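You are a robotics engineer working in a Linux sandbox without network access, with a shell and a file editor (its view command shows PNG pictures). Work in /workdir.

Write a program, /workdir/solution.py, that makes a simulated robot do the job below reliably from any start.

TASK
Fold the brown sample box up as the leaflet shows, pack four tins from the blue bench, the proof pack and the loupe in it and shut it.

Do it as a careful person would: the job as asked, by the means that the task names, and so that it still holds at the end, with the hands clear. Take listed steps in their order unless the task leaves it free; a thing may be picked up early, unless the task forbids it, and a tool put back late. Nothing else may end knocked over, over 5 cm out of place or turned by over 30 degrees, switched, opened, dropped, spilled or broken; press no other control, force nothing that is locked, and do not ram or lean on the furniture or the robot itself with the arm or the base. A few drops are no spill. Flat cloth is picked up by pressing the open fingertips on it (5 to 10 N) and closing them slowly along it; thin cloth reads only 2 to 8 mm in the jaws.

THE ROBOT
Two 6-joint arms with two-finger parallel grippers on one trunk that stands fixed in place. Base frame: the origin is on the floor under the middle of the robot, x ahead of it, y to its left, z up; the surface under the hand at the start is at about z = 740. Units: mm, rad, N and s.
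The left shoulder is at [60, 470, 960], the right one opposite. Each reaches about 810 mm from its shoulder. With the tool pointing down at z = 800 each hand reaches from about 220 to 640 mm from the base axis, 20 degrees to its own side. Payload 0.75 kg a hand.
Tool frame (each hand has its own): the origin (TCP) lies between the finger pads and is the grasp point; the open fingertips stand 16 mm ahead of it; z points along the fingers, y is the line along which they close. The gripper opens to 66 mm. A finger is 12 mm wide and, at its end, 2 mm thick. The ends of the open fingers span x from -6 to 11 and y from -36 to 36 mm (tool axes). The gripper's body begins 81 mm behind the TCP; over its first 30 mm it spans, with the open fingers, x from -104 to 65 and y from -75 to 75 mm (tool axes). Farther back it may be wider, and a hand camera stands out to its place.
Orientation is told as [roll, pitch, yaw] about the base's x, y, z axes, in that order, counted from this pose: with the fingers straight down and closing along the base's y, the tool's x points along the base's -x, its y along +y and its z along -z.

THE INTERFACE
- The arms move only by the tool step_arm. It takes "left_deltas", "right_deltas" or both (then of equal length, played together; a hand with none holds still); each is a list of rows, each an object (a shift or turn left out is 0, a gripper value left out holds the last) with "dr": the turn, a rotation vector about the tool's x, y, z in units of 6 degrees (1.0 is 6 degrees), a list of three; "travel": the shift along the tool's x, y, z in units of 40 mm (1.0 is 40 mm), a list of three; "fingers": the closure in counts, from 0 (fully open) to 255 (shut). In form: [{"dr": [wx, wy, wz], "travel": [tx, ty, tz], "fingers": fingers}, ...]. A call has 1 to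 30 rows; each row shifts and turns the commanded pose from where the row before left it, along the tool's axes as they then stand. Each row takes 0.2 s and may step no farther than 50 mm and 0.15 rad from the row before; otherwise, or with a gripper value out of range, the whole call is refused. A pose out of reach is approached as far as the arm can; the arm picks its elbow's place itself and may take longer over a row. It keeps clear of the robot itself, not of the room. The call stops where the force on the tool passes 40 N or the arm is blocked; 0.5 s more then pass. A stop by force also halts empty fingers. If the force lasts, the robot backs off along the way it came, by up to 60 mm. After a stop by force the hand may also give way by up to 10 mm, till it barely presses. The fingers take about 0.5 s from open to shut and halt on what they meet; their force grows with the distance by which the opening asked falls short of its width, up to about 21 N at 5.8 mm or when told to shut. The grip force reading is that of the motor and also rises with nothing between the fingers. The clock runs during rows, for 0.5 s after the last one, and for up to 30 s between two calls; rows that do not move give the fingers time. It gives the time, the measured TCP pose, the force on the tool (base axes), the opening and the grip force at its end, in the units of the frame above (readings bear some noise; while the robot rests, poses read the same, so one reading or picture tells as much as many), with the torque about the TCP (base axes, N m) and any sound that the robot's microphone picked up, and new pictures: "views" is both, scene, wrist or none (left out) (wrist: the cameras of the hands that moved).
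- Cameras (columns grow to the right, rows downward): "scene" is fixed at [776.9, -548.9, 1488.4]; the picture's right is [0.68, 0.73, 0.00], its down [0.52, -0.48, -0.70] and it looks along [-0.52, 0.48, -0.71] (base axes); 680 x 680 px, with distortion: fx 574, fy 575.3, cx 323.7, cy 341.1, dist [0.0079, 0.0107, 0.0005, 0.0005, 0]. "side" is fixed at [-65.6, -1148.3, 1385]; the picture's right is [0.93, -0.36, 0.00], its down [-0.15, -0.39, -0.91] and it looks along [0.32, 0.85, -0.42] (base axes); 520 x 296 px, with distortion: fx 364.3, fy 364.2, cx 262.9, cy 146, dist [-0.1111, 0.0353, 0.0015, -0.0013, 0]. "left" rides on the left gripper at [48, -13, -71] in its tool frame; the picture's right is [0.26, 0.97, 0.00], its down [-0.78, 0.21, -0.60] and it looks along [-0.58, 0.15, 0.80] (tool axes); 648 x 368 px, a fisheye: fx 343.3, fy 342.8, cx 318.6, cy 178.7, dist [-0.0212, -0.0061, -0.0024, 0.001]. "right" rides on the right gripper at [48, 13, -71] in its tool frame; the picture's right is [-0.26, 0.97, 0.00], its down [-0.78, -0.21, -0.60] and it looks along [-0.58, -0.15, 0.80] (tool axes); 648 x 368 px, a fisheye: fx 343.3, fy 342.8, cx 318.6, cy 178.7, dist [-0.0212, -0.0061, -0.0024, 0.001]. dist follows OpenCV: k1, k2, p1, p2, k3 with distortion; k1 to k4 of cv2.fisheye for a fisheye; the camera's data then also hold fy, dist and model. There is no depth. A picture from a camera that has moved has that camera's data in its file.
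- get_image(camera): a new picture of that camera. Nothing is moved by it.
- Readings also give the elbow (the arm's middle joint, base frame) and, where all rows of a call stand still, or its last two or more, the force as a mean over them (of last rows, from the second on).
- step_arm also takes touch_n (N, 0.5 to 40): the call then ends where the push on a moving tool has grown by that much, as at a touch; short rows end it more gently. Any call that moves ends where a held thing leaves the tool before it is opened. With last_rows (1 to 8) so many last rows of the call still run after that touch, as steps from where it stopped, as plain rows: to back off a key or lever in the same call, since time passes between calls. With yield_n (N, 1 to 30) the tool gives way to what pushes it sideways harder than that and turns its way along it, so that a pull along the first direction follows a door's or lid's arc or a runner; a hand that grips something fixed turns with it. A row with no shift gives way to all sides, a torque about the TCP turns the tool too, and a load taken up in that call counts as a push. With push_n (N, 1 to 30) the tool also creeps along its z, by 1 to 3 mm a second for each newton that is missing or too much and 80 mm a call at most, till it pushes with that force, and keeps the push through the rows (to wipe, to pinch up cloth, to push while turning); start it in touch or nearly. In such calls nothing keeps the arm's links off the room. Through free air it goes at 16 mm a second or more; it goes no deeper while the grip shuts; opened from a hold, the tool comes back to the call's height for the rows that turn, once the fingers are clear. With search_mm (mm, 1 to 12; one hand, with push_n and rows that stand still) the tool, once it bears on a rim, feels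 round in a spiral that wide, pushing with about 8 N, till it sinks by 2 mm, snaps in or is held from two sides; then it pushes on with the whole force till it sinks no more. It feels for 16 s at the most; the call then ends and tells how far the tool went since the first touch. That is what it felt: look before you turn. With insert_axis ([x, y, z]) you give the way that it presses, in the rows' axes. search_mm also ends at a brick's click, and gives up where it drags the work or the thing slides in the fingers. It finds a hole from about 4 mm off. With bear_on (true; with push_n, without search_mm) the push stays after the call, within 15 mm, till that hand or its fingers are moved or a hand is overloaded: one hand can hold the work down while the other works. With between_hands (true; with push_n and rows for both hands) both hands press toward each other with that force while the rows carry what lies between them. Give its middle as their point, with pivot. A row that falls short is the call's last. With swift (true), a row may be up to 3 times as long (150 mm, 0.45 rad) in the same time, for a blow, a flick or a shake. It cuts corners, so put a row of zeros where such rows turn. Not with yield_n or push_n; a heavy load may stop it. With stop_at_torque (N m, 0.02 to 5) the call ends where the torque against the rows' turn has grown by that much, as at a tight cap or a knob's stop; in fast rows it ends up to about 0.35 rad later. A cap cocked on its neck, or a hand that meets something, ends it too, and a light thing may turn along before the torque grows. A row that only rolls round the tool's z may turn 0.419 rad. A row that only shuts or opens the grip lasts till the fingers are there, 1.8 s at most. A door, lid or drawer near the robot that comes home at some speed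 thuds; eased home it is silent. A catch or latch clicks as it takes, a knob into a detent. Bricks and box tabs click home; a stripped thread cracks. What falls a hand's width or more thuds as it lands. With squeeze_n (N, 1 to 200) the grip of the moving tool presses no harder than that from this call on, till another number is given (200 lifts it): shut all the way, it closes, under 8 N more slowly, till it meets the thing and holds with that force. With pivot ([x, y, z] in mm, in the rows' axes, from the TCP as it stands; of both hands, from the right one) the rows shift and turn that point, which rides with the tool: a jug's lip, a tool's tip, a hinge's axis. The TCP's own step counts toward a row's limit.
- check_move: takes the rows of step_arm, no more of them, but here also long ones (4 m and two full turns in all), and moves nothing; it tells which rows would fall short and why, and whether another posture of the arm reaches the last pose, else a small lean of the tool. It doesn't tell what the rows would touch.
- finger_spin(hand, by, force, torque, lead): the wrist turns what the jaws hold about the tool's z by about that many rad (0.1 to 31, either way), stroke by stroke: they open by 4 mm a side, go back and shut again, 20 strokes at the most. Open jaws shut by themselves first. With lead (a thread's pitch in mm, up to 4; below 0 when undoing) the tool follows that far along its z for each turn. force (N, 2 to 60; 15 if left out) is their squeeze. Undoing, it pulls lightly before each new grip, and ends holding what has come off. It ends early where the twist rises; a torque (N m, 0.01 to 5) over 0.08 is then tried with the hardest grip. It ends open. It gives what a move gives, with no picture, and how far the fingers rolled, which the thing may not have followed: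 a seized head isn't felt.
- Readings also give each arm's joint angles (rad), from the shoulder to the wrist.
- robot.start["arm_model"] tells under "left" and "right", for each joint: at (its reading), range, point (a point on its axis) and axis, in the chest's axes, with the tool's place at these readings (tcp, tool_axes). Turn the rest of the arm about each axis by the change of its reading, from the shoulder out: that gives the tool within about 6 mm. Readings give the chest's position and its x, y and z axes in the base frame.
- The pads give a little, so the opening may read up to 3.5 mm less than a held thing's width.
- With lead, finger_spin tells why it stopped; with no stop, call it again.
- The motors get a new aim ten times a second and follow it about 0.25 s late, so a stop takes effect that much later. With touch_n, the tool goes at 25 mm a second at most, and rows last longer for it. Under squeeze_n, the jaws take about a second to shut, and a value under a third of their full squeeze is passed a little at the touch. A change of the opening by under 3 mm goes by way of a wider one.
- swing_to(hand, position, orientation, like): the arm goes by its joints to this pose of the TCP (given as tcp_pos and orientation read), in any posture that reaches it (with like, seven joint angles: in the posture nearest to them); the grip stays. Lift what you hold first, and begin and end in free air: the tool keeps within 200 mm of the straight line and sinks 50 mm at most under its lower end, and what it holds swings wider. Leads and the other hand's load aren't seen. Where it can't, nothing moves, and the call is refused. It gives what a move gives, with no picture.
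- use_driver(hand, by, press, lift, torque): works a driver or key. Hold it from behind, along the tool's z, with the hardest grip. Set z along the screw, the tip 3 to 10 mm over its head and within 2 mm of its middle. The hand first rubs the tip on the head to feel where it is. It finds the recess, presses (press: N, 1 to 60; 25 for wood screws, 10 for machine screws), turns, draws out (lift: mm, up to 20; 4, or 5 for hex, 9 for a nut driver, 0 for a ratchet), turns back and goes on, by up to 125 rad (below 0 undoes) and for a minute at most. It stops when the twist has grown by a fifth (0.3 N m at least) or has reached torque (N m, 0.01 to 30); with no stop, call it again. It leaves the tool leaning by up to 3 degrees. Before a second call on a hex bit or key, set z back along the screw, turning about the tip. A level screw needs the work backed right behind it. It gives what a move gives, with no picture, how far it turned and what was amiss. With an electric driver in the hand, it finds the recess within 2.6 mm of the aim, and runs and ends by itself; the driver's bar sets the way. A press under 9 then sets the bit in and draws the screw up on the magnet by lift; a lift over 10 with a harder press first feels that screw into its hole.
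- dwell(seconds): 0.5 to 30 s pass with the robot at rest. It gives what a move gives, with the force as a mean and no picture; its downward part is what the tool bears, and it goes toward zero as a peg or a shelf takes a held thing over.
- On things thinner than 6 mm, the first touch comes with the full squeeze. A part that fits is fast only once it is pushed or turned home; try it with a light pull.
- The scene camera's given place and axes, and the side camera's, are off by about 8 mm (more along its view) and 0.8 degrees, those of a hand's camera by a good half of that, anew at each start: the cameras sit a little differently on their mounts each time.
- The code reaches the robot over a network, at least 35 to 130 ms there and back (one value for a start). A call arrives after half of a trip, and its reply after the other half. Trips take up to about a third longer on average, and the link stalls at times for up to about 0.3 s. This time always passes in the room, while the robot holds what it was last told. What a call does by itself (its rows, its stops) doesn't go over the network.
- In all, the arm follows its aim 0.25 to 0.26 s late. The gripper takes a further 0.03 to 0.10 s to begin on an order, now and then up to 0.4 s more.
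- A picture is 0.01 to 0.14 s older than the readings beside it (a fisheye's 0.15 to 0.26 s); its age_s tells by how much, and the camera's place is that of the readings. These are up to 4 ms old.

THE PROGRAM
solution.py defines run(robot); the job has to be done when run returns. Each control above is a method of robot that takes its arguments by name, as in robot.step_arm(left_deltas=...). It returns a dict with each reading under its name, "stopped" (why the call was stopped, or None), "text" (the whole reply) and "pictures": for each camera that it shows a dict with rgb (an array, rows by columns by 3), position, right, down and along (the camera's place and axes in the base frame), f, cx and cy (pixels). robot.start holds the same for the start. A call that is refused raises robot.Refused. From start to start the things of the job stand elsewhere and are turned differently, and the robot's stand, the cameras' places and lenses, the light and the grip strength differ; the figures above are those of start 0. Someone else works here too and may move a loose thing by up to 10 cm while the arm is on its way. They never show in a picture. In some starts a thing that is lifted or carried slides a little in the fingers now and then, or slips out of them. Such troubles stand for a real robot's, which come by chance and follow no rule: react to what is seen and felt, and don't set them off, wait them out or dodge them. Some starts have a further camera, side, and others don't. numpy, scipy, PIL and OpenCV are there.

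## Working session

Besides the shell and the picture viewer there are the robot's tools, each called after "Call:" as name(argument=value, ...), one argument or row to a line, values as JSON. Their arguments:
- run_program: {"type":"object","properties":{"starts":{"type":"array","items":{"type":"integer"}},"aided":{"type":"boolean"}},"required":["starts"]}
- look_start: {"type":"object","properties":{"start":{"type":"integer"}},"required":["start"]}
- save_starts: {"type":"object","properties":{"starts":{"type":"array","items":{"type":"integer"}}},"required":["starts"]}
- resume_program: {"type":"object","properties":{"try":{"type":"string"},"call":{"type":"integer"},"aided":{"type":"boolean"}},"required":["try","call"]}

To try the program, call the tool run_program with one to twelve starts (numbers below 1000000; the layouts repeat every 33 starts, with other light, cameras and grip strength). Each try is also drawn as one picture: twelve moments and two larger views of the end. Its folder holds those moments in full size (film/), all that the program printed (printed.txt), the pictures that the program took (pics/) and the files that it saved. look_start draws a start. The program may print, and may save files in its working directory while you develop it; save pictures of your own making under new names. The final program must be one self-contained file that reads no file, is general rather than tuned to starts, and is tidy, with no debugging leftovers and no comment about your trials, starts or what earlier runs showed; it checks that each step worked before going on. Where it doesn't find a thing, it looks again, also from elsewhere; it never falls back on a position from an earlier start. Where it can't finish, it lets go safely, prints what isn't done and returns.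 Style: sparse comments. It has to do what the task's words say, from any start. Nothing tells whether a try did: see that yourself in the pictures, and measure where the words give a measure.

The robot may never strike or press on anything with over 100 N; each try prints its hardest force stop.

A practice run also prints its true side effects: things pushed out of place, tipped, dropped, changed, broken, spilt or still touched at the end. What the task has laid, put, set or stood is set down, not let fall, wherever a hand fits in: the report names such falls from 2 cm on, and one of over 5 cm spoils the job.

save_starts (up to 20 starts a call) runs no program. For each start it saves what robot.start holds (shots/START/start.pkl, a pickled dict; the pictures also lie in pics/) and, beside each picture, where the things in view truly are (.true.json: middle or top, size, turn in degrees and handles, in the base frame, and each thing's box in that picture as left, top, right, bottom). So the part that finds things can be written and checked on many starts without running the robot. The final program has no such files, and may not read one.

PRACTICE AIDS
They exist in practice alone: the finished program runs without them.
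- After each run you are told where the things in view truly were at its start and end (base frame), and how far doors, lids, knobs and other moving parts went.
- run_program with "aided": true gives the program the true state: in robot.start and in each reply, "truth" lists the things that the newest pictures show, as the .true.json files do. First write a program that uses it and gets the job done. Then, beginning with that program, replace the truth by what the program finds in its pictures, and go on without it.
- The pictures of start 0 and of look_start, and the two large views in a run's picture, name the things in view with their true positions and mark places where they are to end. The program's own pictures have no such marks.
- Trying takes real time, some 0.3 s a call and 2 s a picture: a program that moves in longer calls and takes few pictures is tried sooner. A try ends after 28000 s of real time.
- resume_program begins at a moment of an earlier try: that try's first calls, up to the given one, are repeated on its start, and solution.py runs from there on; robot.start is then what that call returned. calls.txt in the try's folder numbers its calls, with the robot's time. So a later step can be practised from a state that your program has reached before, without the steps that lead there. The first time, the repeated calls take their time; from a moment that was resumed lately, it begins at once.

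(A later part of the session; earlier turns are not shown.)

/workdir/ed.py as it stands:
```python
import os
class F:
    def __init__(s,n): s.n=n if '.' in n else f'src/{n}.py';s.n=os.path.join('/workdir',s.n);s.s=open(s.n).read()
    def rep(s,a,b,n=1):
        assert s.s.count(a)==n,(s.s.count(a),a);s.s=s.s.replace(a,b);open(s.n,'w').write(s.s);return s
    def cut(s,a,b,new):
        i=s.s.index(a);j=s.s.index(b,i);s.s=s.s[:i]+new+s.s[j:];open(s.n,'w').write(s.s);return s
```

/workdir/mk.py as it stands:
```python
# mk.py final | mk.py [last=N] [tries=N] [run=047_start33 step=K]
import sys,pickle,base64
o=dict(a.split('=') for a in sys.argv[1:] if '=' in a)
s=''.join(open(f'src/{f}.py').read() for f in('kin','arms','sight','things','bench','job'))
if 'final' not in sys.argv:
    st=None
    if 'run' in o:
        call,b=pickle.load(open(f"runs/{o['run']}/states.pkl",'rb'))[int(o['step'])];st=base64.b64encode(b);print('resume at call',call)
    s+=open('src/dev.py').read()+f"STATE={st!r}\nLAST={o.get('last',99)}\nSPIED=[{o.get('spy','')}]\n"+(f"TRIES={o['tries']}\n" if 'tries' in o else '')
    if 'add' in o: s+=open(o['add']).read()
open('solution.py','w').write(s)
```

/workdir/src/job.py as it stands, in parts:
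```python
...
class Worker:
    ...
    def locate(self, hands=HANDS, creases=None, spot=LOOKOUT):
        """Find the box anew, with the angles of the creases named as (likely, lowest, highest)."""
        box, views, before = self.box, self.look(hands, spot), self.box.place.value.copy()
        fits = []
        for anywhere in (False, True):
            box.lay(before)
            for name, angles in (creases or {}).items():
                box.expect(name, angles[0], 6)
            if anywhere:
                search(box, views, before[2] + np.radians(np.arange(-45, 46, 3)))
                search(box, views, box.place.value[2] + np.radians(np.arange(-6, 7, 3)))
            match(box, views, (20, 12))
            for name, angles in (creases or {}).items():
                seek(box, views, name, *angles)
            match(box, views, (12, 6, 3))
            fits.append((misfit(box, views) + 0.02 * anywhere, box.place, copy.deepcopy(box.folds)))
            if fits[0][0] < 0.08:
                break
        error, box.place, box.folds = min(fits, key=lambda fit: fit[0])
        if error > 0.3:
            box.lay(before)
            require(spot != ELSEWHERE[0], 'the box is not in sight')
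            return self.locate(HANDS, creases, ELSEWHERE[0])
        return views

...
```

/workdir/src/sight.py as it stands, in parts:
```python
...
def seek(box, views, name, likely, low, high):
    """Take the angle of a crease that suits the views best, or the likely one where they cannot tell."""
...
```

```bash
cd /workdir && cat mock.py | cut -c1-220; cat all.sh
```

```text
# kinematic dry run of the dev build: python3 mock.py start...   (perception replaced by truth)
import sys,pickle,numpy as np,util,traceback,time
from scipy.spatial.transform import Rotation as Rot
from scipy.spatial.distance import cdist
S={'__name__':'sol'};exec(compile(open('solution.py').read(),'solution.py','exec'),S);globals().update({k:v for k,v in S.items() if k[0]!='_'})
src=open('exp/off.py').read();exec(src[src.index('REF='):src.index('def draw')])
class Mock:
    class Refused(Exception):pass
    def __init__(s,n):
        s.n=n;s.start=util.load(n);s.r=dict(s.start);s.aim={h:Arm(h,s.start).aim for h in HANDS};s.stat={};s.trail=[]
    def attach(s,g,G):
        s.g=g;T=util.truth(s.n);s.room=None
        def look(hands,spot,scene=True):
            for h in hands: g.let_go(h)
            g.rig.fly({h:station(h,spot) for h in hands},opening=66,hold=2);return []
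        g.look=look
        def survey():
            look(HANDS,OVER_THINGS[1])
            for h in HANDS:
                for sp in OVER_BLANK+OVER_THINGS[:1]: look([h],sp)
            look(HANDS,LOOKOUT)
            g.box=Box(boxpose(T));g.things=[Thing(t['name'],t['centre'][:2],np.radians(t['yaw'])) for t in T if t['name'] in WANTED]
            d=pickle.load(open('shots/benches.pkl','rb'))[s.n];g.bench=Bench.__new__(Bench);vars(g.bench).update(d);g.fixtures=Room(g.bench,None,[])
            g.work=np.array([WORK_X,np.clip(g.box.point([0,70,0])[1]-70,*WORK_Y),0.])+OFF
        g.survey=survey
        def locate(hands=HANDS,creases=None,spot=LOOKOUT):
            look(hands,spot)
            for k,v in (creases or {}).items(): g.box.expect(k,v[0],5)
            if 'flap' in (creases or {}): g.box.expect('back',25,5)
            return []
        g.locate=locate
        g.view=lambda h:None;G['find_things']=lambda V,b,**k:list(s.packed) if k else [t for t in g.things]
        s.packed=[];bring=g.bring
        def bring2(t,R,route,end):
            bring(t,R,route,end);xy=(end[0]+end[1]@GRIP)[:2]
            if g.inside(xy): s.packed.append(Thing(t.kind,xy,np.arctan2(end[1][1,1],end[1][0,1])+np.pi/2))
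            s.trail.append('%s%s>%s n%d h%d t%.0f'%(t.kind[0],f0(t.xy),f0(xy-g.work[:2]*g.inside(xy)),len(route),max(r[1] for r in route),np.degrees(np.arccos(-R[2,2]))))
        g.bring=bring2;eh=g.ear_hold
        def eh2(*a):
            r=eh(*a);s.trail.append(str(r[1].args[:3])+f0(r[2][-1]*[1,1,57.3]));return r
        g.ear_hold=eh2
    def note(s,k,v):
        step=[l for l in LOG if l.startswith('STEP')][-1].split()[1];d=s.stat.setdefault(k,{});d[step]=min(d.get(step,1e9),v)
        if v<dict(reach=12,q5=12,lim=6,stand=15,hands=22)[k]: log('  LOW',k,'%.0f'%v,getattr(s,'who','') if k=='hands' else '')
    def step_arm(s,**k):
        r=dict(s.r);r['stopped']=None;n=max(len(k.get(h+'_deltas',[])) for h in HANDS);r['time_s']+=n*.2+.6
        for i in range(n):
            P={}
            for h in HANDS:
                if h+'_deltas' in k:
                    row=k[h+'_deltas'][i];p,R=s.aim[h];t=np.array(row['travel'])*40;d=np.array(row['dr'])*np.radians(6)
                    assert np.linalg.norm(t)<=50 and np.linalg.norm(d)<=.15
                    s.aim[h]=(p+R@t,R@rot(d))
                    if 'fingers' in row:
                        w=66*(1-row['fingers']/255);f=sys._getframe()
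                        while f and w<1:
                            if f.f_code.co_name=='pinch_ear': w=38
                            if f.f_code.co_name=='clamp': w=f.f_locals['thinnest']+1
                            f=f.f_back
                        r[h+'_opening']=w
                    q=inverse(h,*s.aim[h],near=np.delete(r[h+'_joint angles'],2))
                    s.note('reach',605.9-np.linalg.norm(s.aim[h][0]-s.aim[h][1][:,2]*PALM-shoulder(h)));s.note('q5',np.degrees(q[4]));s.note('lim',np.degrees(np.minimum(q-Q_LOW,Q_HIGH-q).min()))
                    q=q+SAG*gravity(h,q);p,R=chain(h,q)[:2]
                    r[h+'_tcp_pos']=p;r[h+'_orientation']=Rot.from_matrix(R@DOWN).as_euler('xyz');r[h+'_joint angles']=np.insert(q,2,0)
                pts=np.r_[hand_points(r[h+'_opening']),[(x,y,z) for x in(-30,30) for y in(-30,30) for z in(-140,-170,-200,-230)]]
                P[h]=W=s.aim[h][0]+pts@s.aim[h][1].T
                s.note('stand',np.maximum(W[:,0]-180,np.maximum(W[:,2]-833,773-W[:,2])).min())
            D=cdist(*P.values());i,j=np.unravel_index(D.argmin(),D.shape);s.who=f0(pts[i])+f0(pts[j])+f0(P['left'][i]-P['right'][j]);s.note('hands',D.min())
        s.r=r;return r
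    def swing_to(s,**k): return s.r
    def dwell(s,seconds): s.r=dict(s.r);s.r['time_s']+=seconds;return s.r
OFF=np.array([float(x) for x in ([a[4:] for a in sys.argv if a.startswith('off=')]+['0,0,0'])[0].split(',')])
for n in [int(a) for a in sys.argv[1:] if a.isdigit()]:
    LOG.clear();m=Mock(n);t=time.time();print('##',n,end=' ');S['run'](m)
    print('  ','; '.join(m.trail),'%.0fs'%(time.time()-t))
    print('  ',' | '.join(k+' '+' '.join('%s:%.0f'%kv for kv in m.stat[k].items() if kv[1]<lim) for k,lim in dict(reach=20,q5=20,lim=10,stand=20,hands=30).items()))
    open('/tmp/mock.log','w').write('\n'.join(LOG))
# sh all.sh [mock options]: dry run of all layouts
python3 mock.py $(seq 0 16) $@ > /tmp/m1 2>&1 & python3 mock.py $(seq 17 32) $@ > /tmp/m2 2>&1; wait
cat /tmp/m1 /tmp/m2 | sed 's/[tpl]([^;]*; //g' | tr '\n' ' ' | sed 's/##/\n/g; s/  */ /g' | cut -c1-200
```

```bash
cd /workdir && cat src/sight.py
```

```text
BENCH, CARD = 740.0, 2.8
SIDE, END, EAR, WALL, LID, WING = 96.3, 81.5, 78.2, 45.0, 153.2, 92.1


def mirrored(half):
    return half + [(-u, v) for u, v in half[::-1]]


def panels():
    """The flat blank: name -> parent, a point of the crease, the way out from it, outline."""
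    parts = {
        'base': (None, (0, 0), X, mirrored([(SIDE, -END), (SIDE, END)])),
        'front': ('base', (0, -END), -Y, mirrored([(95, -126.9), (95, -END)])),
        'top': ('front', (0, -126.9), -Y, mirrored([(93.2, -133.5), (93.5, -126.9)])),
        'inner': ('top', (0, -133.5), -Y, mirrored([(37, -174.9), (39.1, -177.8), (69.1, -177.8), (71, -174.8),
                                                   (90.4, -174.8), (93.2, -133.5)])),
        'back': ('base', (0, END), Y, mirrored([(95, END), (95, 126.5)])),
        'lid': ('back', (0, 126.5), Y, mirrored([(WING, 126.5), (WING, 279.4)])),
        'flap': ('lid', (0, 279.7), Y, mirrored([(86.5, 279.4), (74.9, 314.6)]))}
    for s, name in ((1, 'far'), (-1, 'near')):
        def flip(outline):
            return [(s * u, v) for u, v in outline[::s]]
        parts[name + ' side'] = ('base', (s * SIDE, 0), s * X,
                                 flip([(SIDE, -EAR), (140.6, -EAR), (140.6, EAR), (SIDE, EAR)]))
        parts[name + ' front ear'] = (name + ' side', (0, -EAR), -Y, flip(
            [(98.5, -EAR), (98.5, -135.8), (128.7, -135.6), (138.7, -116.1), (138.6, -EAR)]))
        parts[name + ' back ear'] = (name + ' side', (0, EAR), Y, flip(
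            [(138.6, EAR), (138.8, 110), (128.7, 129.8), (98.6, 129.8), (98.6, EAR)]))
        parts[name + ' wing'] = ('lid', (s * WING, 0), s * X, flip(
            [(WING, 131.5), (102.6, 135.4), (114.9, 147.9), (128.2, 171.7), (128.2, 257.1), (WING, 271.3)]))
    return parts


def rim_points(outline, step=4.0):
    """Points along an outline and the way out from each; none counts near a corner."""
    corners = np.c_[np.array(outline, float), np.zeros(len(outline))]
    points, normals = [], []
    for a, b in zip(corners, np.roll(corners, -1, 0)):
        length = np.linalg.norm(b - a)
        for t in np.linspace(0, 1, int(length / step) + 1, endpoint=False):
            points.append(a + (b - a) * t)
            normals.append(np.cross(unit(b - a), Z) * (t > 0))
    return np.array(points), np.array(normals)


PANELS = panels()
NAMES = list(PANELS)
RIMS = [rim_points(PANELS[name][3]) for name in NAMES]
RIM_POINT, RIM_OUT = (np.concatenate(column) for column in zip(*RIMS))
RIM_PANEL = np.concatenate([np.full(len(rim[0]), i) for i, rim in enumerate(RIMS)])
CARRIED_BY = np.eye(len(NAMES))
for child in NAMES[1:]:
    CARRIED_BY[NAMES.index(child)] += CARRIED_BY[NAMES.index(PANELS[child][0])]


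FINGER_SEEN = np.array([[7.3, 33.5, 15.5], [2.5, 39, 0]])
FINGER_HULL = np.array([(x, y, z) for z, xs, ys in ((17, (-7, 9), (-1, 4)), (-6, (-15, 16), (0, 14)),
                                                    (-29, (-22, 22), (2, 24)), (-54, (-30, 27), (4, 27)),
                                                    (-70, (-30, 28), (0, 43))) for x in xs for y in ys], float)


class Box:
    """Where the box lies (x, y, yaw) and how far each crease is folded."""

    def __init__(self, place):
        self.folds = Unknown(np.full(len(NAMES), 1e-4))
        self.lay(place)

    def lay(self, place):
        self.place = Unknown([30, 30, 0.15], place)

    def point(self, at):
        centre, turn = self.frame
        return centre + np.asarray(at, float) @ turn.T

    def pose(self, point, R, tip=TIP):
        R = self.frame[1] @ R
        return self.point(point) - R @ tip, R

    @property
    def frame(self):
        return np.r_[self.place.value[:2], BENCH], rot(Z * self.place.value[2])

    def __getitem__(self, name):
        return np.degrees(self.folds.value[NAMES.index(name)])

    def expect(self, name, degrees, spread):
        i = NAMES.index(name)
        self.folds.value[i] = self.folds.expected[i] = np.radians(degrees)
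        self.folds.spread[i] = np.radians(spread)

    def shape(self):
        """Rim points with their outward and face normals, and each crease's point and axis."""
        centre, turn = self.frame
        frames, creases = {None: (centre + Z * CARD / 2, turn)}, []
        for (name, (parent, at, out, _)), angle in zip(PANELS.items(), self.folds.value):
            (p, R), at, axis = frames[parent], np.r_[at, 0.0], np.cross(out, Z)
            folded = R @ rot(axis * angle)
            frames[name] = (p + R @ at - folded @ at, folded)
            creases.append((p + R @ at, R @ axis))
        p, R = (np.array([frames[name][k] for name in NAMES])[RIM_PANEL] for k in (0, 1))
        return (p + np.einsum('nij,nj->ni', R, RIM_POINT), np.einsum('nij,nj->ni', R, RIM_OUT), R[:, :, 2],
                np.array(creases))


class Camera:
    def __init__(self, joints=None):
        self.joints = joints
        self.mount = Unknown([4, 4, 6] + [0.005] * 3 if joints else [12] * 3 + [0.02] * 3)
        self.card = None


class View:
    """A picture, and where its camera truly stood."""

    def __init__(self, camera, picture, arm=None):
        self.camera, self.picture = camera, picture
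        self.rgb = cv2.GaussianBlur(np.asarray(picture['rgb'], np.float32), (0, 0), 0.7)
        self.given = (np.array(picture['position'], float),
                      Rot.from_matrix(np.c_[picture['right'], picture['down'], picture['along']]).as_matrix())
        self.hand = arm and (arm.name, arm.q + FLEX * gravity(arm.name, arm.q), arm.seen, chain(arm.name, arm.q)[0])
        self.slack = Unknown([0.5] * 3 + [0.002] * 3 if arm else [0.2] * 3 + [0.0004] * 3)
        self.opening = arm and arm.opening
        self.edges = self.tips = None
        self.place()
        self.colours()

    def place(self):
        p, R = self.given
        if self.hand:
            name, q, seen, modelled = self.hand
            tcp, axes, points, joints = chain(name, q + self.camera.joints.value)
            turn = axes @ seen[1].T
            self.tool = tcp + seen[0] - modelled, axes
            p, R = self.tool[0] + turn @ (p - seen[0]), turn @ R
            self.by_joints = np.r_[np.cross(joints, p - points).T, joints.T]
        self.by_mount = np.kron(np.eye(2), R)
        shift = self.by_mount @ self.camera.mount.value + self.slack.value
        self.eye, self.axes = p + shift[:3], rot(shift[3:]) @ R

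    def project(self, points):
        x, y, z = np.moveaxis((points - self.eye) @ self.axes, -1, 0)
        lens = self.picture
        k = lens.get('dist', np.zeros(5))
        if lens.get('model') == 'fisheye':
            r = np.hypot(x, y) + 1e-9
            t = np.arctan2(r, z)
            scale = t * np.polyval([k[3], k[2], k[1], k[0], 1], np.minimum(t * t, 1.7)) / r
            a, b = x * scale, y * scale
        else:
            x, y = np.clip(np.array([x, y]) / np.maximum(z, 1), -3, 3)
            r2 = np.minimum(x * x + y * y, 1.2)
            scale = np.polyval([k[4], k[1], k[0], 1], r2)
            a = x * scale + 2 * k[2] * x * y + k[3] * (r2 + 2 * x * x)
            b = y * scale + 2 * k[3] * x * y + k[2] * (r2 + 2 * y * y)
        return np.stack([lens['f'] * a + lens['cx'], lens.get('fy', lens['f']) * b + lens['cy']], -1)

    def tones(self):
        log = np.log(self.rgb + 4)
        return np.dstack([log[..., 0] - log[..., 2], log @ np.float32([-0.5, 1, -0.5]), self.rgb.max(-1)])

    def card_tones(self, box=None):
        if box:
            tones = self.tones()[cv2.erode(self.silhouette(box), np.ones((7, 7))) * self.unhidden() > 0]
        else:
            tones = sample(self.tones(), self.project(grid(250, 560, -220, 300, 4, BENCH)))
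        return tones[(tones[..., 0] > 0.16) & (tones[..., 0] < 0.9) & (tones[..., 2] > 80)]

    def colours(self):
        """Balance white on the card, and tell card (+1) from open background (-1) and from dark parts (0)."""
        if self.camera.card is None:
            tones = self.card_tones()
            self.camera.card = np.median(tones, 0) if len(tones) > 150 else None
        warm, green, bright = np.moveaxis(self.tones(), -1, 0)
        card = np.array([0.45, 0.035, 190]) if self.camera.card is None else self.camera.card
        warm, green = warm - card[0], green - card[1]
        cast, tint = card[0] - 0.4, card[1] - 0.03
        self.balanced = self.rgb * np.exp([-cast / 2, -tint, cast / 2]).astype(np.float32)
        is_card = (warm > -0.17 - 0.12 * (bright > 250)) & (warm < 0.3) & (np.abs(green) < 0.09) & (bright > 35)
        is_open = (warm < -0.3) & ((bright > 0.6 * card[2]) | (warm < -0.53) & (bright > 50))
        self.kind = is_card.astype(np.float32) - is_open

    def unhidden(self):
        clear = np.pad(np.ones(np.subtract(self.kind.shape, 6), np.float32), 3)
        for s in (-1, 1) if self.hand else ():
            finger = self.project(self.tool[0] + ((FINGER_HULL + Y * self.opening / 2) * [1, s, 1]) @ self.tool[1].T)
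            cv2.fillConvexPoly(clear, cv2.convexHull(finger.astype(np.int32)), 0)
        return clear

    def silhouette(self, box):
        points, _, faces, _ = box.shape()
        mask = np.zeros(self.kind.shape, np.uint8)
        for side in (-1, 0, 1):
            pixels = np.round(self.project(points + faces * side * CARD / 2) * 8).astype(np.int32)
            for i in range(len(NAMES)):
                cv2.fillPoly(mask, [pixels[RIM_PANEL == i]], 1, shift=3)
        return mask

    def find_edges(self, box, reach):
        """Seek the card's edge across the outline that the box should show, so many pixels either way."""
        points, outs, faces, _ = box.shape()
        pixels = self.project(points)
        along = unit(self.project(points + np.cross(faces, outs)) - pixels)
        across = along[:, ::-1] * [1, -1]
        across *= np.sign(np.sum(across * (self.project(points + outs) - pixels), 1))[:, None]
        side = np.sign(np.sum(across * (self.project(points + faces) - pixels), 1)) * CARD / 2
        side[points[:, 2] + faces[:, 2] * side < BENCH + 0.5] = 0
        pixels = self.project(points + faces * side[:, None])
        beyond = pixels[:, None] + across[:, None] * np.array([2.5, 4.5])[:, None]
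        index = np.flatnonzero(outs.any(1) & (sample(self.silhouette(box), beyond).max(1) == 0))
        steps = np.arange(-reach - 3, reach + 3.1, 0.5)
        lines = pixels[index, None] + across[index, None] * steps[:, None]
        kind, warm = sample(self.kind, lines), sample(self.balanced[..., 0] - self.balanced[..., 2], lines)
        drop = warm[:, 5:-7] - warm[:, 7:-5]
        score = drop * (kind[:, :-12] > 0.7) * (kind[:, 12:] < -0.7) / (1 + (steps[6:-6] / reach) ** 2)
        best, rows = np.clip(score.argmax(1), 1, drop.shape[1] - 2), np.arange(len(index))
        before, peak, after = (drop[rows, best + d] for d in (-1, 0, 1))
        found = steps[6:-6][best] + 0.25 * np.clip((after - before) / np.maximum(2 * peak - before - after, 1e-3), -1, 1)
        good = score[rows, best] > 4
        index = index[good]
        self.edges = box, index, side[index, None], pixels[index] + across[index] * found[good, None], across[index], reach

    def term(self, calibrate):
        box, index, side, hits, across, reach = self.edges
        points, _, faces, creases = box.shape()
        points = points[index] + faces[index] * side
        pixels = self.project(points)
        self.misses = np.sum((hits - pixels) * across, 1)
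        weight = 0.4 / np.sqrt(1 + (self.misses / max(0.6, reach / 6)) ** 2) / max(1, reach / 6)
        slope = np.stack([np.sum((self.project(points + 0.1 * e) - pixels) * across, 1) for e in (X, Y, Z)], 1)
        slope *= 10 * weight[:, None]
        by_eye = -np.c_[slope, np.cross(points - self.eye, slope)]
        swing = np.cross(creases[:, 1], points[:, None] - creases[:, 0])
        slopes = {self.slack: by_eye, box.place: np.c_[slope[:, :2], np.cross(points - box.frame[0], slope)[:, 2]],
                  box.folds: np.sum(swing * slope[:, None], 2) * CARRIED_BY[RIM_PANEL[index]]}
        if calibrate:
            slopes[self.camera.mount] = by_eye @ self.by_mount
            if self.hand:
                slopes[self.camera.joints] = by_eye @ self.by_joints
        return self.misses * weight, slopes

    def find_fingers(self, others):
        """The open fingers are what stays dark in all pictures of this camera."""
        usual = np.percentile([view.rgb.max(-1) for view in others], 70, 0)
        row, col = np.indices(usual.shape)
        self.tips = []
        for s in (-1, 1):
            tip, inner = self.project(self.tool[0] + (FINGER_SEEN * [1, s, 1]) @ self.tool[1].T)
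            near = np.hypot(col - tip[0], row - tip[1]) < 30
            dark = np.argwhere(near & (usual <= np.percentile(usual[near], [3, 70]).mean()))[:, ::-1]
            self.tips.append(dark[np.argsort(dark @ (tip - inner))[-5:]].mean(0))

    def tip_term(self):
        points = self.tool[0] + (FINGER_SEEN[0] * [[1, -1, 1], [1, 1, 1]]) @ self.tool[1].T
        pixels = self.project(points)
        misses = (self.tips - pixels).ravel()
        weight = 0.8 / np.sqrt(1 + (misses / 4) ** 4)
        slope = np.stack([self.project(points + 0.1 * e) - pixels for e in (X, Y, Z)], -1) * 10
        by_eye = -np.dstack([slope, np.cross(points[:, None] - self.eye, slope)]).reshape(4, 6)
        return misses * weight, {self.camera.mount: by_eye @ self.by_mount * weight[:, None]}

    def agreement(self, box):
        """How much of the box's silhouette shows card, less what shows open background."""
        return np.sum(self.kind * self.silhouette(box))

    def discord(self, box):
        """Pixels in and just round the box's silhouette that speak against it, and for it."""
        inside = self.silhouette(box)
        around = cv2.dilate(inside, np.ones((13, 13))) - cv2.dilate(inside, np.ones((5, 5)))
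        within = cv2.erode(inside, np.ones((5, 5))) - cv2.erode(inside, np.ones((13, 13)))
        votes = np.r_[self.kind[within > 0], -self.kind[around > 0]]
        return np.array([np.sum(votes < 0), np.sum(votes > 0)])


def grid(x0, x1, y0, y1, cell, z):
    x, y = np.meshgrid(np.arange(x0, x1, cell), np.arange(y0, y1, cell))
    return np.dstack([x, y, np.full(x.shape, z)])


def sample(image, pixels):
    if not pixels.size:
        return np.zeros(pixels.shape[:2], np.float32)
    return cv2.remap(image, pixels.astype(np.float32), None, cv2.INTER_LINEAR)


def adjust(views, calibrate=False):
    for _ in range(2):
        solve([view.term(calibrate) for view in views] + [view.tip_term() for view in views if view.tips])
        for view in views:
            view.place()


def match(box, views, reaches, earlier=None):
    """Fit the box to new views; with a list of earlier ones, calibrate the cameras and arms on them all."""
    for reach in reaches:
        for view in views:
            view.find_edges(box, reach if view.hand else max(3, reach / 2))
        adjust(views + (earlier or []), earlier is not None)


def align(view, seen, box):
    """Shift a view so that the blank, as seen in it, falls on the box."""
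    centre, turn = box.frame[0], Z * (box.place.value[2] - seen[2])
    view.slack.value = np.r_[centre + rot(turn) @ (view.eye - np.r_[seen[:2], BENCH]) - view.eye, turn]
    view.place()


def search(box, views, yaws, cell=5.0):
    """Lay the box where its shadow best covers the card that the views show; gives the share covered."""
    plane, half = grid(-200, 1050, -750, 750, cell, BENCH + CARD), int(400 / cell)
    seen = [sample(view.kind, view.project(plane)) for view in views]
    best = -1, box.place.value.copy()
    for yaw in yaws:
        box.place.value[2], scores, total = yaw, 0, 0
        points = box.shape()[0]
        for view, kind in zip(views, seen):
            shadow = view.eye + (points - view.eye) * (BENCH + CARD - view.eye[2]) / (points[:, 2:] - view.eye[2])
            corners = np.round(((shadow[:, :2] - box.place.value[:2]) / cell + half) * 8).astype(np.int32)
            mask = np.zeros((2 * half + 1,) * 2, np.float32)
            for i in range(len(NAMES)):
                cv2.fillPoly(mask, [corners[RIM_PANEL == i]], 1, shift=3)
            scores, total = scores + cv2.matchTemplate(kind, mask, cv2.TM_CCORR), total + mask.sum()
        _, score, _, (col, row) = cv2.minMaxLoc(scores / total)
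        if score > best[0]:
            best = score, np.r_[plane[row + half, col + half, :2], yaw]
    box.lay(best[1])
    return best[0]


def seek(box, views, name, likely, low, high):
    """Take the angle of a crease that suits the views best, or the likely one where they cannot tell."""
    angles, scores = np.r_[likely, np.arange(low, high + 1, 8)], []
    for angle in angles:
        box.expect(name, angle, 6)
        scores.append(sum(view.agreement(box) for view in views) - 1.5 * abs(angle - likely))
    box.expect(name, angles[np.argmax(scores)], 6)


def misfit(box, views):
    against, in_favour = sum(view.discord(box) for view in views)
    return (against + 50) / (against + in_favour + 50)


def blank_in(view):
    box = Box([400, 0, 0])
    share = search(box, [view], np.radians(np.arange(-90, 91, 3)))
    return share, box


def has_moved(before, after):
    share, box = blank_in(before)
    match(box, [before], (20, 12, 6, 4))
    first = box.place.value.copy()
    match(box, [after], (20, 12, 6, 4))
    shifted = (np.abs(box.place.value - first) > [3, 3, 0.02]).any()
    return share > 0.3 and (shifted or misfit(box, [after]) > misfit(box, [before]) + 0.15)


def calibrate(views):
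    """Fit the flat blank, the cameras' mounts and the arms' joint errors to all views together."""
    box, done = None, []
    cameras = {view.camera: [other for other in views if other.camera is view.camera] for view in views}
    for own in cameras.values():
        own.sort(key=lambda view: -np.sum(sample(view.kind, view.project(grid(200, 650, -350, 400, 10, BENCH))) > 0))
        share, seen = blank_in(own[0])
        require(share > 0.15, 'the flat blank is not in sight')
        box = box or Box(seen.place.value)
        align(own[0], seen.place.value, box)
    for rank in itertools.zip_longest(*cameras.values()):
        for view in filter(None, rank):
            view.place()
            match(box, [view], (30, 20, 12, 6, 4) if len(done) < 14 else (16, 8, 4), done)
            done.append(view)
    for camera, own in cameras.items():
        tones = np.concatenate([view.card_tones(box) for view in own])
        require(len(tones), 'the flat blank is not in sight')
        camera.card = np.median(tones, 0)
        for view in own:
            view.colours()
        if camera.joints:
            own[0].find_fingers(own)
    match(box, views, (6, 4, 3), [])
    return box
```

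```bash
cd /workdir && python3 - <<'E'
from ed import F
m=F('mock.py')
m.rep("if f.f_code.co_name=='pinch_ear': w=38","if f.f_code.co_name=='pinch_ear': w=38\n                            if f.f_code.co_name=='roll_inner_wall': w=8;r['heard']='click'")
j=F('job')
j.rep("""            for name, angles in (creases or {}).items():
                seek(box, views, name, *angles)
""","""            for name, angles in [*(creases or {}).items()] * (1 + anywhere):
                seek(box, views, name, *angles)
""")
j.rep("fits[0][0] < 0.08","fits[0][0] < 0.04")
E
python3 mk.py && python3 mock.py 24 | tail -3;  python3 mk.py run=051_start78 step=9 tries=3 spy=9,10,20
```

```text
FAILED 9 roll the inner wall over
   ('left', 1, 13)(405,-10,0) 6s
   reach 2:17 | q5 2:9 3:19 | lim 2:6 3:6 | stand 2:17 3:15 8:14 | hands 4:15
resume at call 275
```

Call:
resume_program(
  try="051_start78",
  call=275,
  aided=true,
)

```text
start 78: the program ran to its end; ended at 1203 s after 295 calls; force stops 0; side effects: none; picture: runs/054_start78/film.png
truly, at the start (base frame, mm): brown sample box middle [403.0, 59.0, 741.0], turned -4.0 degrees; tin middle [356.0, 454.0, 749.0], turned 130.0 degrees; brown sample box inside top [403.0, 60.0, 743.0], turned -4.0 degrees; tin middle [455.0, 487.0, 749.0], turned -124.0 degrees; tin middle [346.0, -216.0, 749.0], turned -84.0 degrees; tin middle [536.0, -143.0, 749.0], turned -111.0 degrees; proof pack middle [456.0, -172.0, 749.0], turned 94.0 degrees; loupe middle [518.0, 411.0, 749.0], turned -50.0 degrees; brown sample box lid middle [417.0, 261.0, 741.0], turned to 0.0 degrees (shut 90.0, open 0.0); brown sample box left lid wing middle [308.0, 272.0, 741.0], turned to 0.0 degrees (shut 90.0, open 0.0); brown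 sample box front wall middle [396.0, -45.0, 741.0], turned to -0.0 degrees (shut 90.0, open 0.0); brown sample box wall top middle [395.0, -71.0, 741.0], turned to -0.0 degrees (shut 90.0, open 0.0); brown sample box left front ear middle [277.0, -40.0, 741.0], turned to -0.0 degrees (shut 90.0, open 0.0); brown sample box inner wall middle [393.0, -97.0, 741.0], turned to 0.0 degrees (shut 90.0, open 0.0); brown sample box back wall middle [410.0, 163.0, 741.0], turned to -0.0 degrees (shut 90.0, open 0.0); brown sample box lid flap middle [423.0, 356.0, 741.0], turned to 0.0 degrees (shut 90.0, open 0.0)
truly, at the end (base frame, mm): brown sample box middle [374.0, -8.0, 741.0], turned 1.0 degrees; tin middle [428.0, -28.0, 752.0], turned -109.0 degrees; brown sample box inside top [374.0, -7.0, 743.0], turned 1.0 degrees; tin middle [316.0, -30.0, 752.0], turned -127.0 degrees; tin middle [328.0, 24.0, 752.0], turned 81.0 degrees; tin middle [418.0, 26.0, 752.0], turned 159.0 degrees; proof pack middle [374.0, -31.0, 752.0], turned 92.0 degrees; loupe middle [372.0, 24.0, 752.0], turned -117.0 degrees; brown sample box wall top middle [375.0, -87.0, 787.0], turned to 89.8 degrees (shut 90.0, open 0.0); brown sample box front wall middle [375.0, -90.0, 764.0], turned to 89.3 degrees (shut 90.0, open 0.0); brown sample box back wall middle [373.0, 73.0, 764.0], turned to 90.3 degrees (shut 90.0, open 0.0); brown sample box inner wall middle [375.0, -83.0, 764.0], turned to 89.3 degrees (shut 90.0, open 0.0); brown sample box left front ear middle [307.0, -88.0, 764.0], turned to 89.6 degrees (shut 90.0, open 0.0); brown sample box lid flap middle [375.0, -80.0, 762.0], turned to 88.2 degrees (shut 90.0, open 0.0); brown sample box left back ear middle [302.0, 69.0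, 764.0], turned to 90.1 degrees (shut 90.0, open 0.0); brown sample box right back ear middle [444.0, 71.0, 764.0], turned to 90.0 degrees (shut 90.0, open 0.0)
truly, parts that move: brown sample box lid turns from 90 (shut) to 0 (open) degrees: 0 at the start, -6.9 to 92.2 on the way, 92.2 at the end; brown sample box left lid wing turns from 90 (shut) to 0 (open) degrees: 0 at the start, 0 to 136.4 on the way, 87.3 at the end; brown sample box front wall turns from 90 (shut) to 0 (open) degrees: -0 at the start, -0 to 91.9 on the way, 89.3 at the end; brown sample box wall top turns from 90 (shut) to 0 (open) degrees: -0 at the start, -0 to 91.1 on the way, 89.8 at the end; brown sample box left front ear turns from 90 (shut) to 0 (open) degrees: -0 at the start, -0 to 106.8 on the way, 89.6 at the end; brown sample box inner wall turns from 90 (shut) to 0 (open) degrees: 0 at the start, 0 to 109.3 on the way, 89.3 at the end; brown sample box back wall turns from 90 (shut) to 0 (open) degrees: -0 at the start, -0 to 90.6 on the way, 90.3 at the end; brown sample box lid flap turns from 90 (shut) to 0 (open) degrees: 0 at the start, -26.3 to 129.4 on the way, 88.2 at the end
Could not pack thing 3 of 6: stopped in row 10 (right hand): the held thing left the tool; the commanded pose is now the measured one
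Could not shut the lid: the lid springs up again
END OK 1203 s
```

```bash
cd /workdir && awk '/STEP 9/,/STEP 10/' runs/054_start78/log.txt | sed -e 's/fbe=[0-9]* //; s/nbe=[0-9]* //; s/roll_inner_wall/riw/' | cut -c1-170; awk '/STEP 16/,/STEP 17/' runs/054_start78/log.txt | cut -c1-170 | head -24;  awk '/STEP 20/,0' runs/054_start78/log.txt | sed -E 's/ (fbe|nbe|ffe|nfe|front|fs|ns|inner|top)=(8[89]|9[01])//g' | cut -c1-190
```

```text
STEP 9 roll the inner wall over call 275
276 582s lock_front:1>riw:13 R(-0,-169,102) e(-0.4,1.5,-2.6) F(-3,-3,3) w65.8 | box 360 2 741 y-1 t0 front=36 fs=68 ns=68 top=47
277 584s riw:14>jaws:7 R(-0,-169,57) e(-1.0,0.2,-2.8) F(1,1,4) w65.8 | box 360 2 741 y-1 t0 ffe=59 front=36 nfe=60 top=47
278 589s riw:15>jaws:7 R(-0,-78,37) e(4.1,1.3,5.8) F(-3,-6,12) w65.3 | box 361 3 741 y0 t0 ffe=108 front=92 inner=23 nfe=107 top=63
279 595s riw:17>jaws:7 R(-0,-77,7) e(2.1,0.6,2.4) F(7,11,-1) w8.8 | box 361 4 741 y0 t0 ffe=90 front=90 inner=109 nfe=90 top=71
280 596s lock_front:1>riw:20 R(-0,-77,7) e(2.1,0.4,2.3) F(4,6,-1) w8.1 | box 361 4 741 y0 t0 ffe=90 front=90 inner=106 nfe=90 top=74
281 598s lock_front:1>riw:22 R(-0,-77,7) e(2.1,0.4,2.3) F(3,5,-2) w40.3 | box 361 4 741 y0 t0 ffe=90 front=90 inner=102 nfe=90 top=77
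282 599s riw:25>jaws:7 R(-0,-83,90) e(-0.1,-0.5,-3.8) F(0,0,-6) w66.0 | box 361 4 741 y0 t0 ffe=90 front=90 inner=101 nfe=90 top=78
283 602s lock_front:4>seat_tabs:3 R(-0,-77,74) e(1.4,0.6,-3.3) F(-4,-5,2) w0.0 | box 361 4 741 y0 t0 ffe=90 front=90 inner=101 nfe=90 top=78
284 604s lock_front:4>seat_tabs:4 R(0,-77,56) e(-1.0,-0.8,-6.0) F(-3,-4,2) w0.0 | box 361 4 741 y0 t0 ffe=90 front=90 inner=100 nfe=90 top=78
285 604s lock_front:4>seat_tabs:5 | box 361 4 741 y0 t0 ffe=90 front=90 inner=100 nfe=90 top=78
286 605s lock_front:4>seat_tabs:5 | box 361 4 741 y0 t0 ffe=90 front=90 inner=100 nfe=90 top=79
287 606s lock_front:4>seat_tabs:5 | box 361 4 741 y0 t0 ffe=90 front=90 inner=100 nfe=90 top=79
288 607s lock_front:4>seat_tabs:6 R(0,-77,49) e(0.5,-1.7,-0.5) F(2,4,6) w0.0 HEARD click, click | box 361 4 741 y0 t0 ffe=90 front=89 inner=98 nfe=90 top=81
289 608s lock_front:4>seat_tabs:8 R(0,-77,49) e(0.6,-1.5,-0.9) F(3,5,14) w0.0 | box 361 4 741 y0 t0 ffe=90 front=90 inner=96 nfe=90 top=83
290 610s lock_front:4>seat_tabs:8 R(0,-77,49) e(0.8,-1.6,-1.1) F(-2,-3,19) w0.0 | box 361 4 741 y0 t0 ffe=90 front=89 inner=91 nfe=90 top=88
291 611s lock_front:4>seat_tabs:8 R(0,-77,49) e(0.8,-1.6,-1.1) F(-4,-6,27) w0.0 | box 361 4 741 y0 t0 ffe=90 front=89 inner=89 nfe=90 top=90
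292 613s lock_front:4>seat_tabs:10 R(0,-77,49) e(0.4,-1.8,-1.3) F(-6,-7,4) w0.0 | box 361 4 741 y0 t0 ffe=90 front=89 inner=89 nfe=90 top=90
293 614s lock_front:4>seat_tabs:11 R(0,-77,94) e(0.3,-1.8,-1.8) F(2,3,-7) w0.0 | box 361 4 741 y0 t0 ffe=90 front=89 inner=89 nfe=90 top=90
294 617s locate:2>look:2 R(0,-299,219) e(-1.0,1.5,-1.9) F(9,6,-0) w66.0 | box 361 4 741 y0 t0 fs=89 inner=89 ns=90 top=90
  LOC (361.8,10.9,0.1) ffe=90 front=87 fs=90 inner=90 nfe=90 ns=89 top=90 mis 0.022 [226, 262]
  TRU box 361 4 741 y0 t0 fs=89 inner=89 ns=90 top=90
STEP 10 raise the back wall call 294
STEP 16 pack thing 3 of 6 call 403
404 855s pack:8>stand_by:2
405 858s pack:17>pick:2 R(178,-182,176) e(-1.6,-3.8,-4.4) F(-18,-12,-3) w66.0
406 860s pack:17>pick:3 R(191,-174,71) e(-1.3,-3.7,-5.7) F(-16,-10,2) w66.0
407 862s pack:17>pick:14 R(193,-172,32) e(-0.8,-2.9,-4.4) F(-1,-1,2) w66.0
408 863s pack:17>pick:15
409 864s pack:17>pick:15
410 864s pack:17>pick:15
411 866s pack:17>pick:16 R(193,-172,6) e(0.7,-1.6,2.5) F(4,2,4) w66.0
412 867s pick:18>clamp:1 R(193,-172,6) e(0.7,-1.6,1.1) F(12,8,6) w40.9
413 868s pack:17>bring:17 R(193,-172,18) e(0.8,-1.7,2.8) F(3,3,-7) w40.9
414 870s pack:17>bring:18 R(-56,-21,60) e(124.4,-153.3,-36.0) F(-7,-8,2) w0.0 STOP stopped in row 10 (right hand): the held thing left the tool; the comm
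415 871s pack:17>bring:21
  TROUBLE stopped in row 10 (right hand): the held thing left the tool; the commanded pose is now the measured one
416 872s look_again:2>retreat:6 L(-6,285,222) e(0.1,0.7,-0.6) F(3,-2,3) w65.8 R(70,-175,24) e(-2.5,-1.9,-8.2) F(-6,-5,3) w0.0
417 873s look_again:2>retreat:12 L(-3,285,219) e(-1.5,1.2,-2.3) F(-5,2,2) w65.8
418 874s look_again:2>retreat:13
419 875s look_again:2>retreat:6 R(70,-175,24) e(-3.5,-2.7,-8.1) F(-7,-6,3) w14.1
420 878s look_again:2>retreat:11 R(50,-190,184) e(0.4,1.7,-5.3) F(-1,1,-7) w14.1
421 881s look_again:2>retreat:12 R(-6,-295,219) e(3.2,0.6,-2.8) F(10,5,1) w65.8
422 882s look_again:2>retreat:13
423 883s locate:2>look:2
  LOC (365.6,5.1,0.3) back=26 fbe=87 ffe=90 flap=77 front=90 fs=89 fw=77 inner=90 nbe=89 nfe=90 ns=89 nw=80 top=90 mis 0.003 [323, 271, 311]
  TRU box 365 -2 741 y0 t0 back=26 flap=75 front=89 fw=78 nbe=90 nw=79 top=90
STEP 20 shut the lid call 501
502 1055s locate:2>look:2 L(-4,285,219) e(2.0,-0.0,-0.0) F(9,-4,1) w65.6 | box 365 -2 741 y0 t0 back=26 flap=75 fw=78 nw=79
  LOC (365.6,5.0,0.3) back=25 fbe=87 flap=77 fw=77 nw=80 mis 0.003 [326, 277, 311]
  TRU box 365 -2 741 y0 t0 back=26 flap=75 fw=78 nw=79
503 1058s tuck_wings:9>pin:5 R(10,-75,84) e(-0.2,-0.6,-0.8) F(2,1,4) w66.0 | box 365 -2 741 y0 t0 flap=75
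504 1059s tuck_wings:9>pin:7 R(10,-75,60) e(-0.8,0.1,-1.0) F(-1,-0,3) w66.0 | box 365 -2 741 y0 t0 flap=75
505 1060s tuck_wings:9>pin:8 | box 365 -2 741 y0 t0 flap=75
506 1061s tuck_wings:9>pin:8 | box 365 -2 741 y0 t0 flap=75
507 1062s tuck_wings:9>pin:8 | box 365 -2 741 y0 t0 flap=75
508 1063s tuck_wings:9>pin:9 R(10,-75,52) e(2.3,2.4,4.6) F(-3,-2,4) w66.0 | box 365 -2 741 y0 t0 flap=75
509 1064s tuck_wings:9>pin:10 R(10,-75,52) e(3.9,1.1,1.4) F(-2,-2,17) w66.0 | box 365 -2 741 y0 t0 flap=75
510 1068s shut:9>tuck_wings:10 L(-10,269,211) e(2.4,-0.6,-0.3) F(10,-4,1) w65.6 | box 365 -2 741 y0 t0 flap=75
511 1070s tuck_wings:11>jaws:7 L(-10,279,104) e(2.3,0.6,-1.0) F(2,-1,3) w65.6 | box 365 -2 741 y0 t0 flap=75 nw=79
512 1072s tuck_wings:12>jaws:7 L(-10,189,133) e(1.1,0.3,-1.6) F(-2,0,-8) w65.6 | box 365 -2 741 y0 t0 flap=75 fw=78 nw=79
513 1078s tuck_wings:13>jaws:7 L(38,-23,165) e(2.9,2.1,-3.8) F(-9,10,1) w65.6 | box 365 -2 741 y0 t0 flap=75 fw=78 lid=41
514 1083s shut:9>tuck_wings:14 L(75,12,112) e(2.8,1.4,-2.1) F(-12,6,4) w65.6 | box 365 -2 741 y0 t0 flap=75 fw=78 lid=40
515 1085s shut:9>tuck_wings:17 R(10,-75,52) e(4.7,1.7,2.0) F(3,3,1) w66.0 | box 365 -2 741 y0 t0 flap=75 fw=78 lid=40
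516 1087s shut:9>tuck_wings:18 R(-70,-120,190) e(1.7,1.3,3.2) F(1,1,-6) w66.0 | box 365 -2 741 y0 t0 back=90 flap=75 fw=78 lid=40
517 1089s shut:9>tuck_wings:22 R(-75,46,155) e(-0.1,0.3,1.6) F(-5,-16,-2) w66.0 | box 365 -2 741 y0 t0 back=90 flap=75 fw=78 lid=40 nw=79
518 1091s shut:9>tuck_wings:23 R(-75,10,123) e(2.5,0.0,4.2) F(6,18,-2) w66.0 | box 365 -2 741 y0 t0 flap=75 fw=78 lid=40 nw=79
519 1092s shut:9>tuck_wings:25 L(59,12,112) e(0.6,0.7,-2.2) F(21,-8,-4) w66.0 R(-59,10,123) e(4.3,-1.4,2.9) F(-11,-16,0) w66.0 | box 368 -5 741 y-1 t0 back=90 flap=75 fw=110 lid=39 nw=111
520 1095s shut:9>tuck_wings:26 L(59,-7,82) e(0.4,0.4,-0.3) F(-7,9,5) w66.0 R(-59,-14,90) e(5.1,-2.0,2.2) F(1,11,-5) w66.0 | box 368 -5 741 y-1 t0 flap=75 fw=110 lid=61 nw=110
521 1096s shut:9>tuck_wings:29 L(73,-7,82) e(-0.4,-1.0,-2.7) F(-16,10,4) w65.8 R(-73,-14,90) e(2.3,1.4,4.2) F(6,11,-4) w66.0 | box 371 -6 741 y-1 t0 flap=75 fw=87 lid=62 nw=87
522 1097s shut:9>tuck_wings:30 R(-73,12,142) e(1.1,1.0,3.2) F(-2,-8,-3) w66.0 | box 371 -6 741 y-1 t0 back=90 flap=75 fw=87 lid=62 nw=87
523 1100s shut:10 R(-30,-21,162) e(3.4,-0.5,1.5) F(-9,-18,-2) w66.0 | box 371 -6 741 y-1 t0 back=90 flap=75 fw=87 lid=62 nw=87
524 1102s shut:13 R(-30,-40,127) e(2.0,0.3,4.2) F(10,20,-0) w66.0 | box 371 -6 741 y-1 t0 back=90 flap=75 fw=87 lid=62 nw=87
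525 1103s shut:14 | box 371 -6 741 y-1 t0 back=90 flap=75 fw=87 lid=62 nw=87
526 1103s shut:14 | box 371 -6 741 y-1 t0 back=90 flap=75 fw=87 lid=62 nw=87
527 1104s shut:14 | box 371 -6 741 y-1 t0 back=90 flap=75 fw=87 lid=62 nw=87
528 1106s shut:15 R(-30,-54,100) e(-1.3,2.5,1.1) F(9,16,-1) w66.0 | box 371 -6 741 y-1 t0 flap=75 fw=87 lid=62 nw=87
529 1107s shut:18 L(73,4,104) e(2.9,-0.2,-2.0) F(16,-11,-5) w65.6 | box 371 -6 741 y-1 t0 flap=75 fw=87 lid=62 nw=87
530 1108s shut:19 L(86,29,132) e(4.2,2.0,-1.7) F(15,-10,-5) w65.6 | box 371 -6 741 y-1 t0 flap=75 fw=87 lid=62 nw=87
531 1110s shut:20 L(0,120,66) e(1.7,-0.0,-0.5) F(8,-4,-5) w65.6 | box 371 -6 741 y-1 t0 back=90 flap=75 lid=62 nw=87
532 1112s shut:23 L(-30,105,23) e(1.2,0.3,-1.0) F(2,-1,4) w65.6 | box 371 -6 741 y-1 t0 back=90 flap=75 lid=62 nw=87
533 1113s shut:24 | box 371 -6 741 y-1 t0 back=90 flap=75 lid=62 nw=87
534 1114s shut:24 | box 371 -6 741 y-1 t0 back=90 flap=75 lid=62 nw=87
535 1115s shut:25 L(-30,89,23) e(-0.9,0.0,0.5) F(-6,5,4) w65.6 | box 371 -6 741 y-1 t0 back=90 flap=75 lid=62 nw=87
536 1117s shut:28 L(-30,89,23) e(-1.9,-1.7,0.1) F(-5,6,5) w65.6 R(-30,-35,82) e(-0.2,3.1,-0.2) F(-1,-6,5) w66.0 | box 371 -6 741 y-1 t0 back=87 flap=108 lid=71 nw=87
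537 1120s shut:30 R(-30,-40,52) e(1.5,5.3,8.6) F(-8,-15,14) w66.0 | box 372 -5 742 y0 t1 back=86 flap=112 lid=84 nw=87
538 1121s shut:33 L(-30,89,23) e(2.8,1.3,-0.5) F(-1,3,2) w65.6 R(-30,-46,54) e(2.1,16.0,23.2) F(-9,-15,23) w66.2 | box 373 -4 744 y0 t2 back=85 flap=111 lid=79 nw=87
539 1122s shut:34 R(-30,-46,54) e(2.2,15.8,23.6) F(-11,-20,29) w66.2 | box 373 -4 743 y0 t1 back=85 flap=111 lid=78 nw=87
540 1132s shut:35
541 1133s shut:36 R(-30,-46,54) e(3.8,16.3,23.4) F(-0,-1,21) w66.2 | box 375 -3 741 y0 t0 back=85 flap=111 lid=77 nw=87
542 1135s shut:37 L(0,130,80) e(0.1,-0.8,0.8) F(2,-1,-7) w65.6 R(-30,-46,144) e(-2.0,1.9,-1.1) F(1,1,-5) w66.0 | box 373 -5 741 y0 t0 back=82 flap=76 lid=63 nw=87
543 1139s shut:38
544 1145s locate:2>look:2 L(-4,285,219) e(2.3,-0.0,0.6) F(4,-2,-4) w65.6 R(-7,-295,219) e(0.4,-0.3,0.4) F(8,4,1) w66.0 | box 373 -5 741 y0 t0 back=80 flap=76 lid=62
  LOC (373.9,2.3,0.5) back=82 flap=90 front=87 fw=90 lid=60 nw=90 mis 0.004 [271, 293, 333]
  TRU box 373 -5 741 y0 t0 back=80 flap=76 lid=62
  TROUBLE the lid springs up again
545 1147s look_again:2>retreat:6 L(-9,287,219) e(0.4,0.4,0.1) F(-2,0,0) w65.6 R(-16,-292,219) e(-0.1,0.0,0.0) F(7,4,1) w66.0 | box 373 -5 741 y0 t0 back=80 flap=76 lid=62
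546 1148s look_again:2>retreat:12 L(-11,287,219) e(1.4,-0.8,0.9) F(8,-4,1) w65.6 | box 373 -5 741 y0 t0 back=80 flap=76 lid=62
547 1148s look_again:2>retreat:13
548 1149s look_again:2>retreat:6 | box 373 -5 741 y0 t0 back=80 flap=76 lid=62
549 1150s look_again:2>retreat:12 R(-17,-292,219) e(0.0,-0.6,-0.2) F(-4,-2,-0) w66.0 | box 373 -5 741 y0 t0 back=80 flap=76 lid=62
550 1151s look_again:2>retreat:13
551 1152s locate:2>look:2 | box 373 -5 741 y0 t0 back=80 flap=76 lid=62
  LOC (373.7,2.2,0.5) back=82 flap=90 fw=90 lid=60 nw=90 mis 0.004 [281, 284, 332]
  TRU box 373 -5 741 y0 t0 back=80 flap=76 lid=62
552 1154s locate:2>look:2 | box 373 -5 741 y0 t0 back=80 flap=76 lid=62
  LOC (373.6,2.2,0.5) back=82 flap=90 fw=90 lid=60 nw=90 mis 0.004 [281, 296, 331]
  TRU box 373 -5 741 y0 t0 back=80 flap=76 lid=62
553 1157s shut:12 R(-30,-21,162) e(-2.8,0.2,-1.3) F(-11,-18,-3) w66.0 | box 373 -5 741 y0 t0 flap=76 fw=87 lid=62 nw=87
554 1159s shut:13 R(-30,-40,127) e(-0.0,0.4,1.3) F(9,18,-0) w66.0 | box 373 -5 741 y0 t0 flap=76 lid=62 nw=87
555 1160s shut:14 | box 373 -5 741 y0 t0 flap=76 lid=62 nw=87
556 1160s shut:14 | box 373 -5 741 y0 t0 flap=76 lid=62 nw=87
557 1161s shut:14 | box 373 -5 741 y0 t0 flap=76 lid=62 nw=87
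558 1163s shut:15 R(-30,-54,100) e(0.3,0.4,-0.7) F(9,16,-2) w66.0 | box 373 -5 741 y0 t0 flap=76 lid=71 nw=87
559 1169s shut:22 L(0,120,90) e(-0.3,0.4,-0.7) F(1,2,2) w65.6 | box 373 -5 741 y0 t0 back=85 flap=76 lid=71 nw=87
560 1171s shut:23 L(-30,105,23) e(-0.3,0.8,-0.7) F(2,-0,4) w65.6 | box 373 -5 741 y0 t0 back=85 flap=76 lid=71 nw=87
561 1173s shut:25 L(-30,89,23) e(-0.2,2.3,-2.0) F(-6,6,4) w65.6 | box 373 -5 741 y0 t0 back=85 flap=76 lid=71 nw=87
562 1175s shut:28 L(-30,89,23) e(-2.3,0.9,-2.3) F(-4,6,3) w65.6 R(-30,-35,82) e(-0.9,2.4,-2.8) F(-1,-5,4) w66.0 | box 374 -7 741 y0 t0 back=85 flap=97 lid=76 nw=87
563 1177s shut:30 R(-30,-40,52) e(0.1,2.7,1.4) F(-7,-14,10) w66.0 | box 374 -6 741 y0 t0 back=87 flap=98 lid=89
564 1179s shut:33 L(-30,89,23) e(0.9,0.2,-1.6) F(-4,2,4) w65.6 R(-30,-46,54) e(-0.8,1.9,-3.6) F(-6,-9,4) w66.0 | box 374 -8 741 y1 t0 back=91 flap=88 lid=92
565 1180s shut:34 R(-30,-46,54) e(-0.7,1.9,-3.7) F(-5,-9,10) w65.8 | box 374 -8 741 y1 t0 back=90 flap=88 lid=92
566 1190s shut:35
567 1191s shut:36 R(-30,-46,54) e(-0.7,1.9,-3.4) F(-6,-8,2) w66.0 | box 374 -8 741 y1 t0 back=90 flap=88 lid=92
568 1193s shut:37 L(0,130,80) e(-0.1,0.2,-0.8) F(-0,-1,-7) w65.6 R(-30,-46,144) e(-1.4,-0.2,-3.4) F(1,1,-6) w66.0 | box 374 -8 741 y1 t0 back=90 flap=88 lid=92
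569 1197s shut:38
570 1203s locate:2>look:2 L(-11,288,219) e(0.6,0.7,0.7) F(2,-2,-6) w65.6 R(-16,-292,219) e(0.9,-0.0,0.3) F(8,4,1) w66.0 | box 374 -8 741 y1 t0 back=90 flap=88
  LOC (373.4,-0.9,1.2) back=91 flap=90 fw=90 lid=89 nw=90 mis 0.004 [273, 313, 273]
  TRU box 374 -8 741 y1 t0 back=90 flap=88
```

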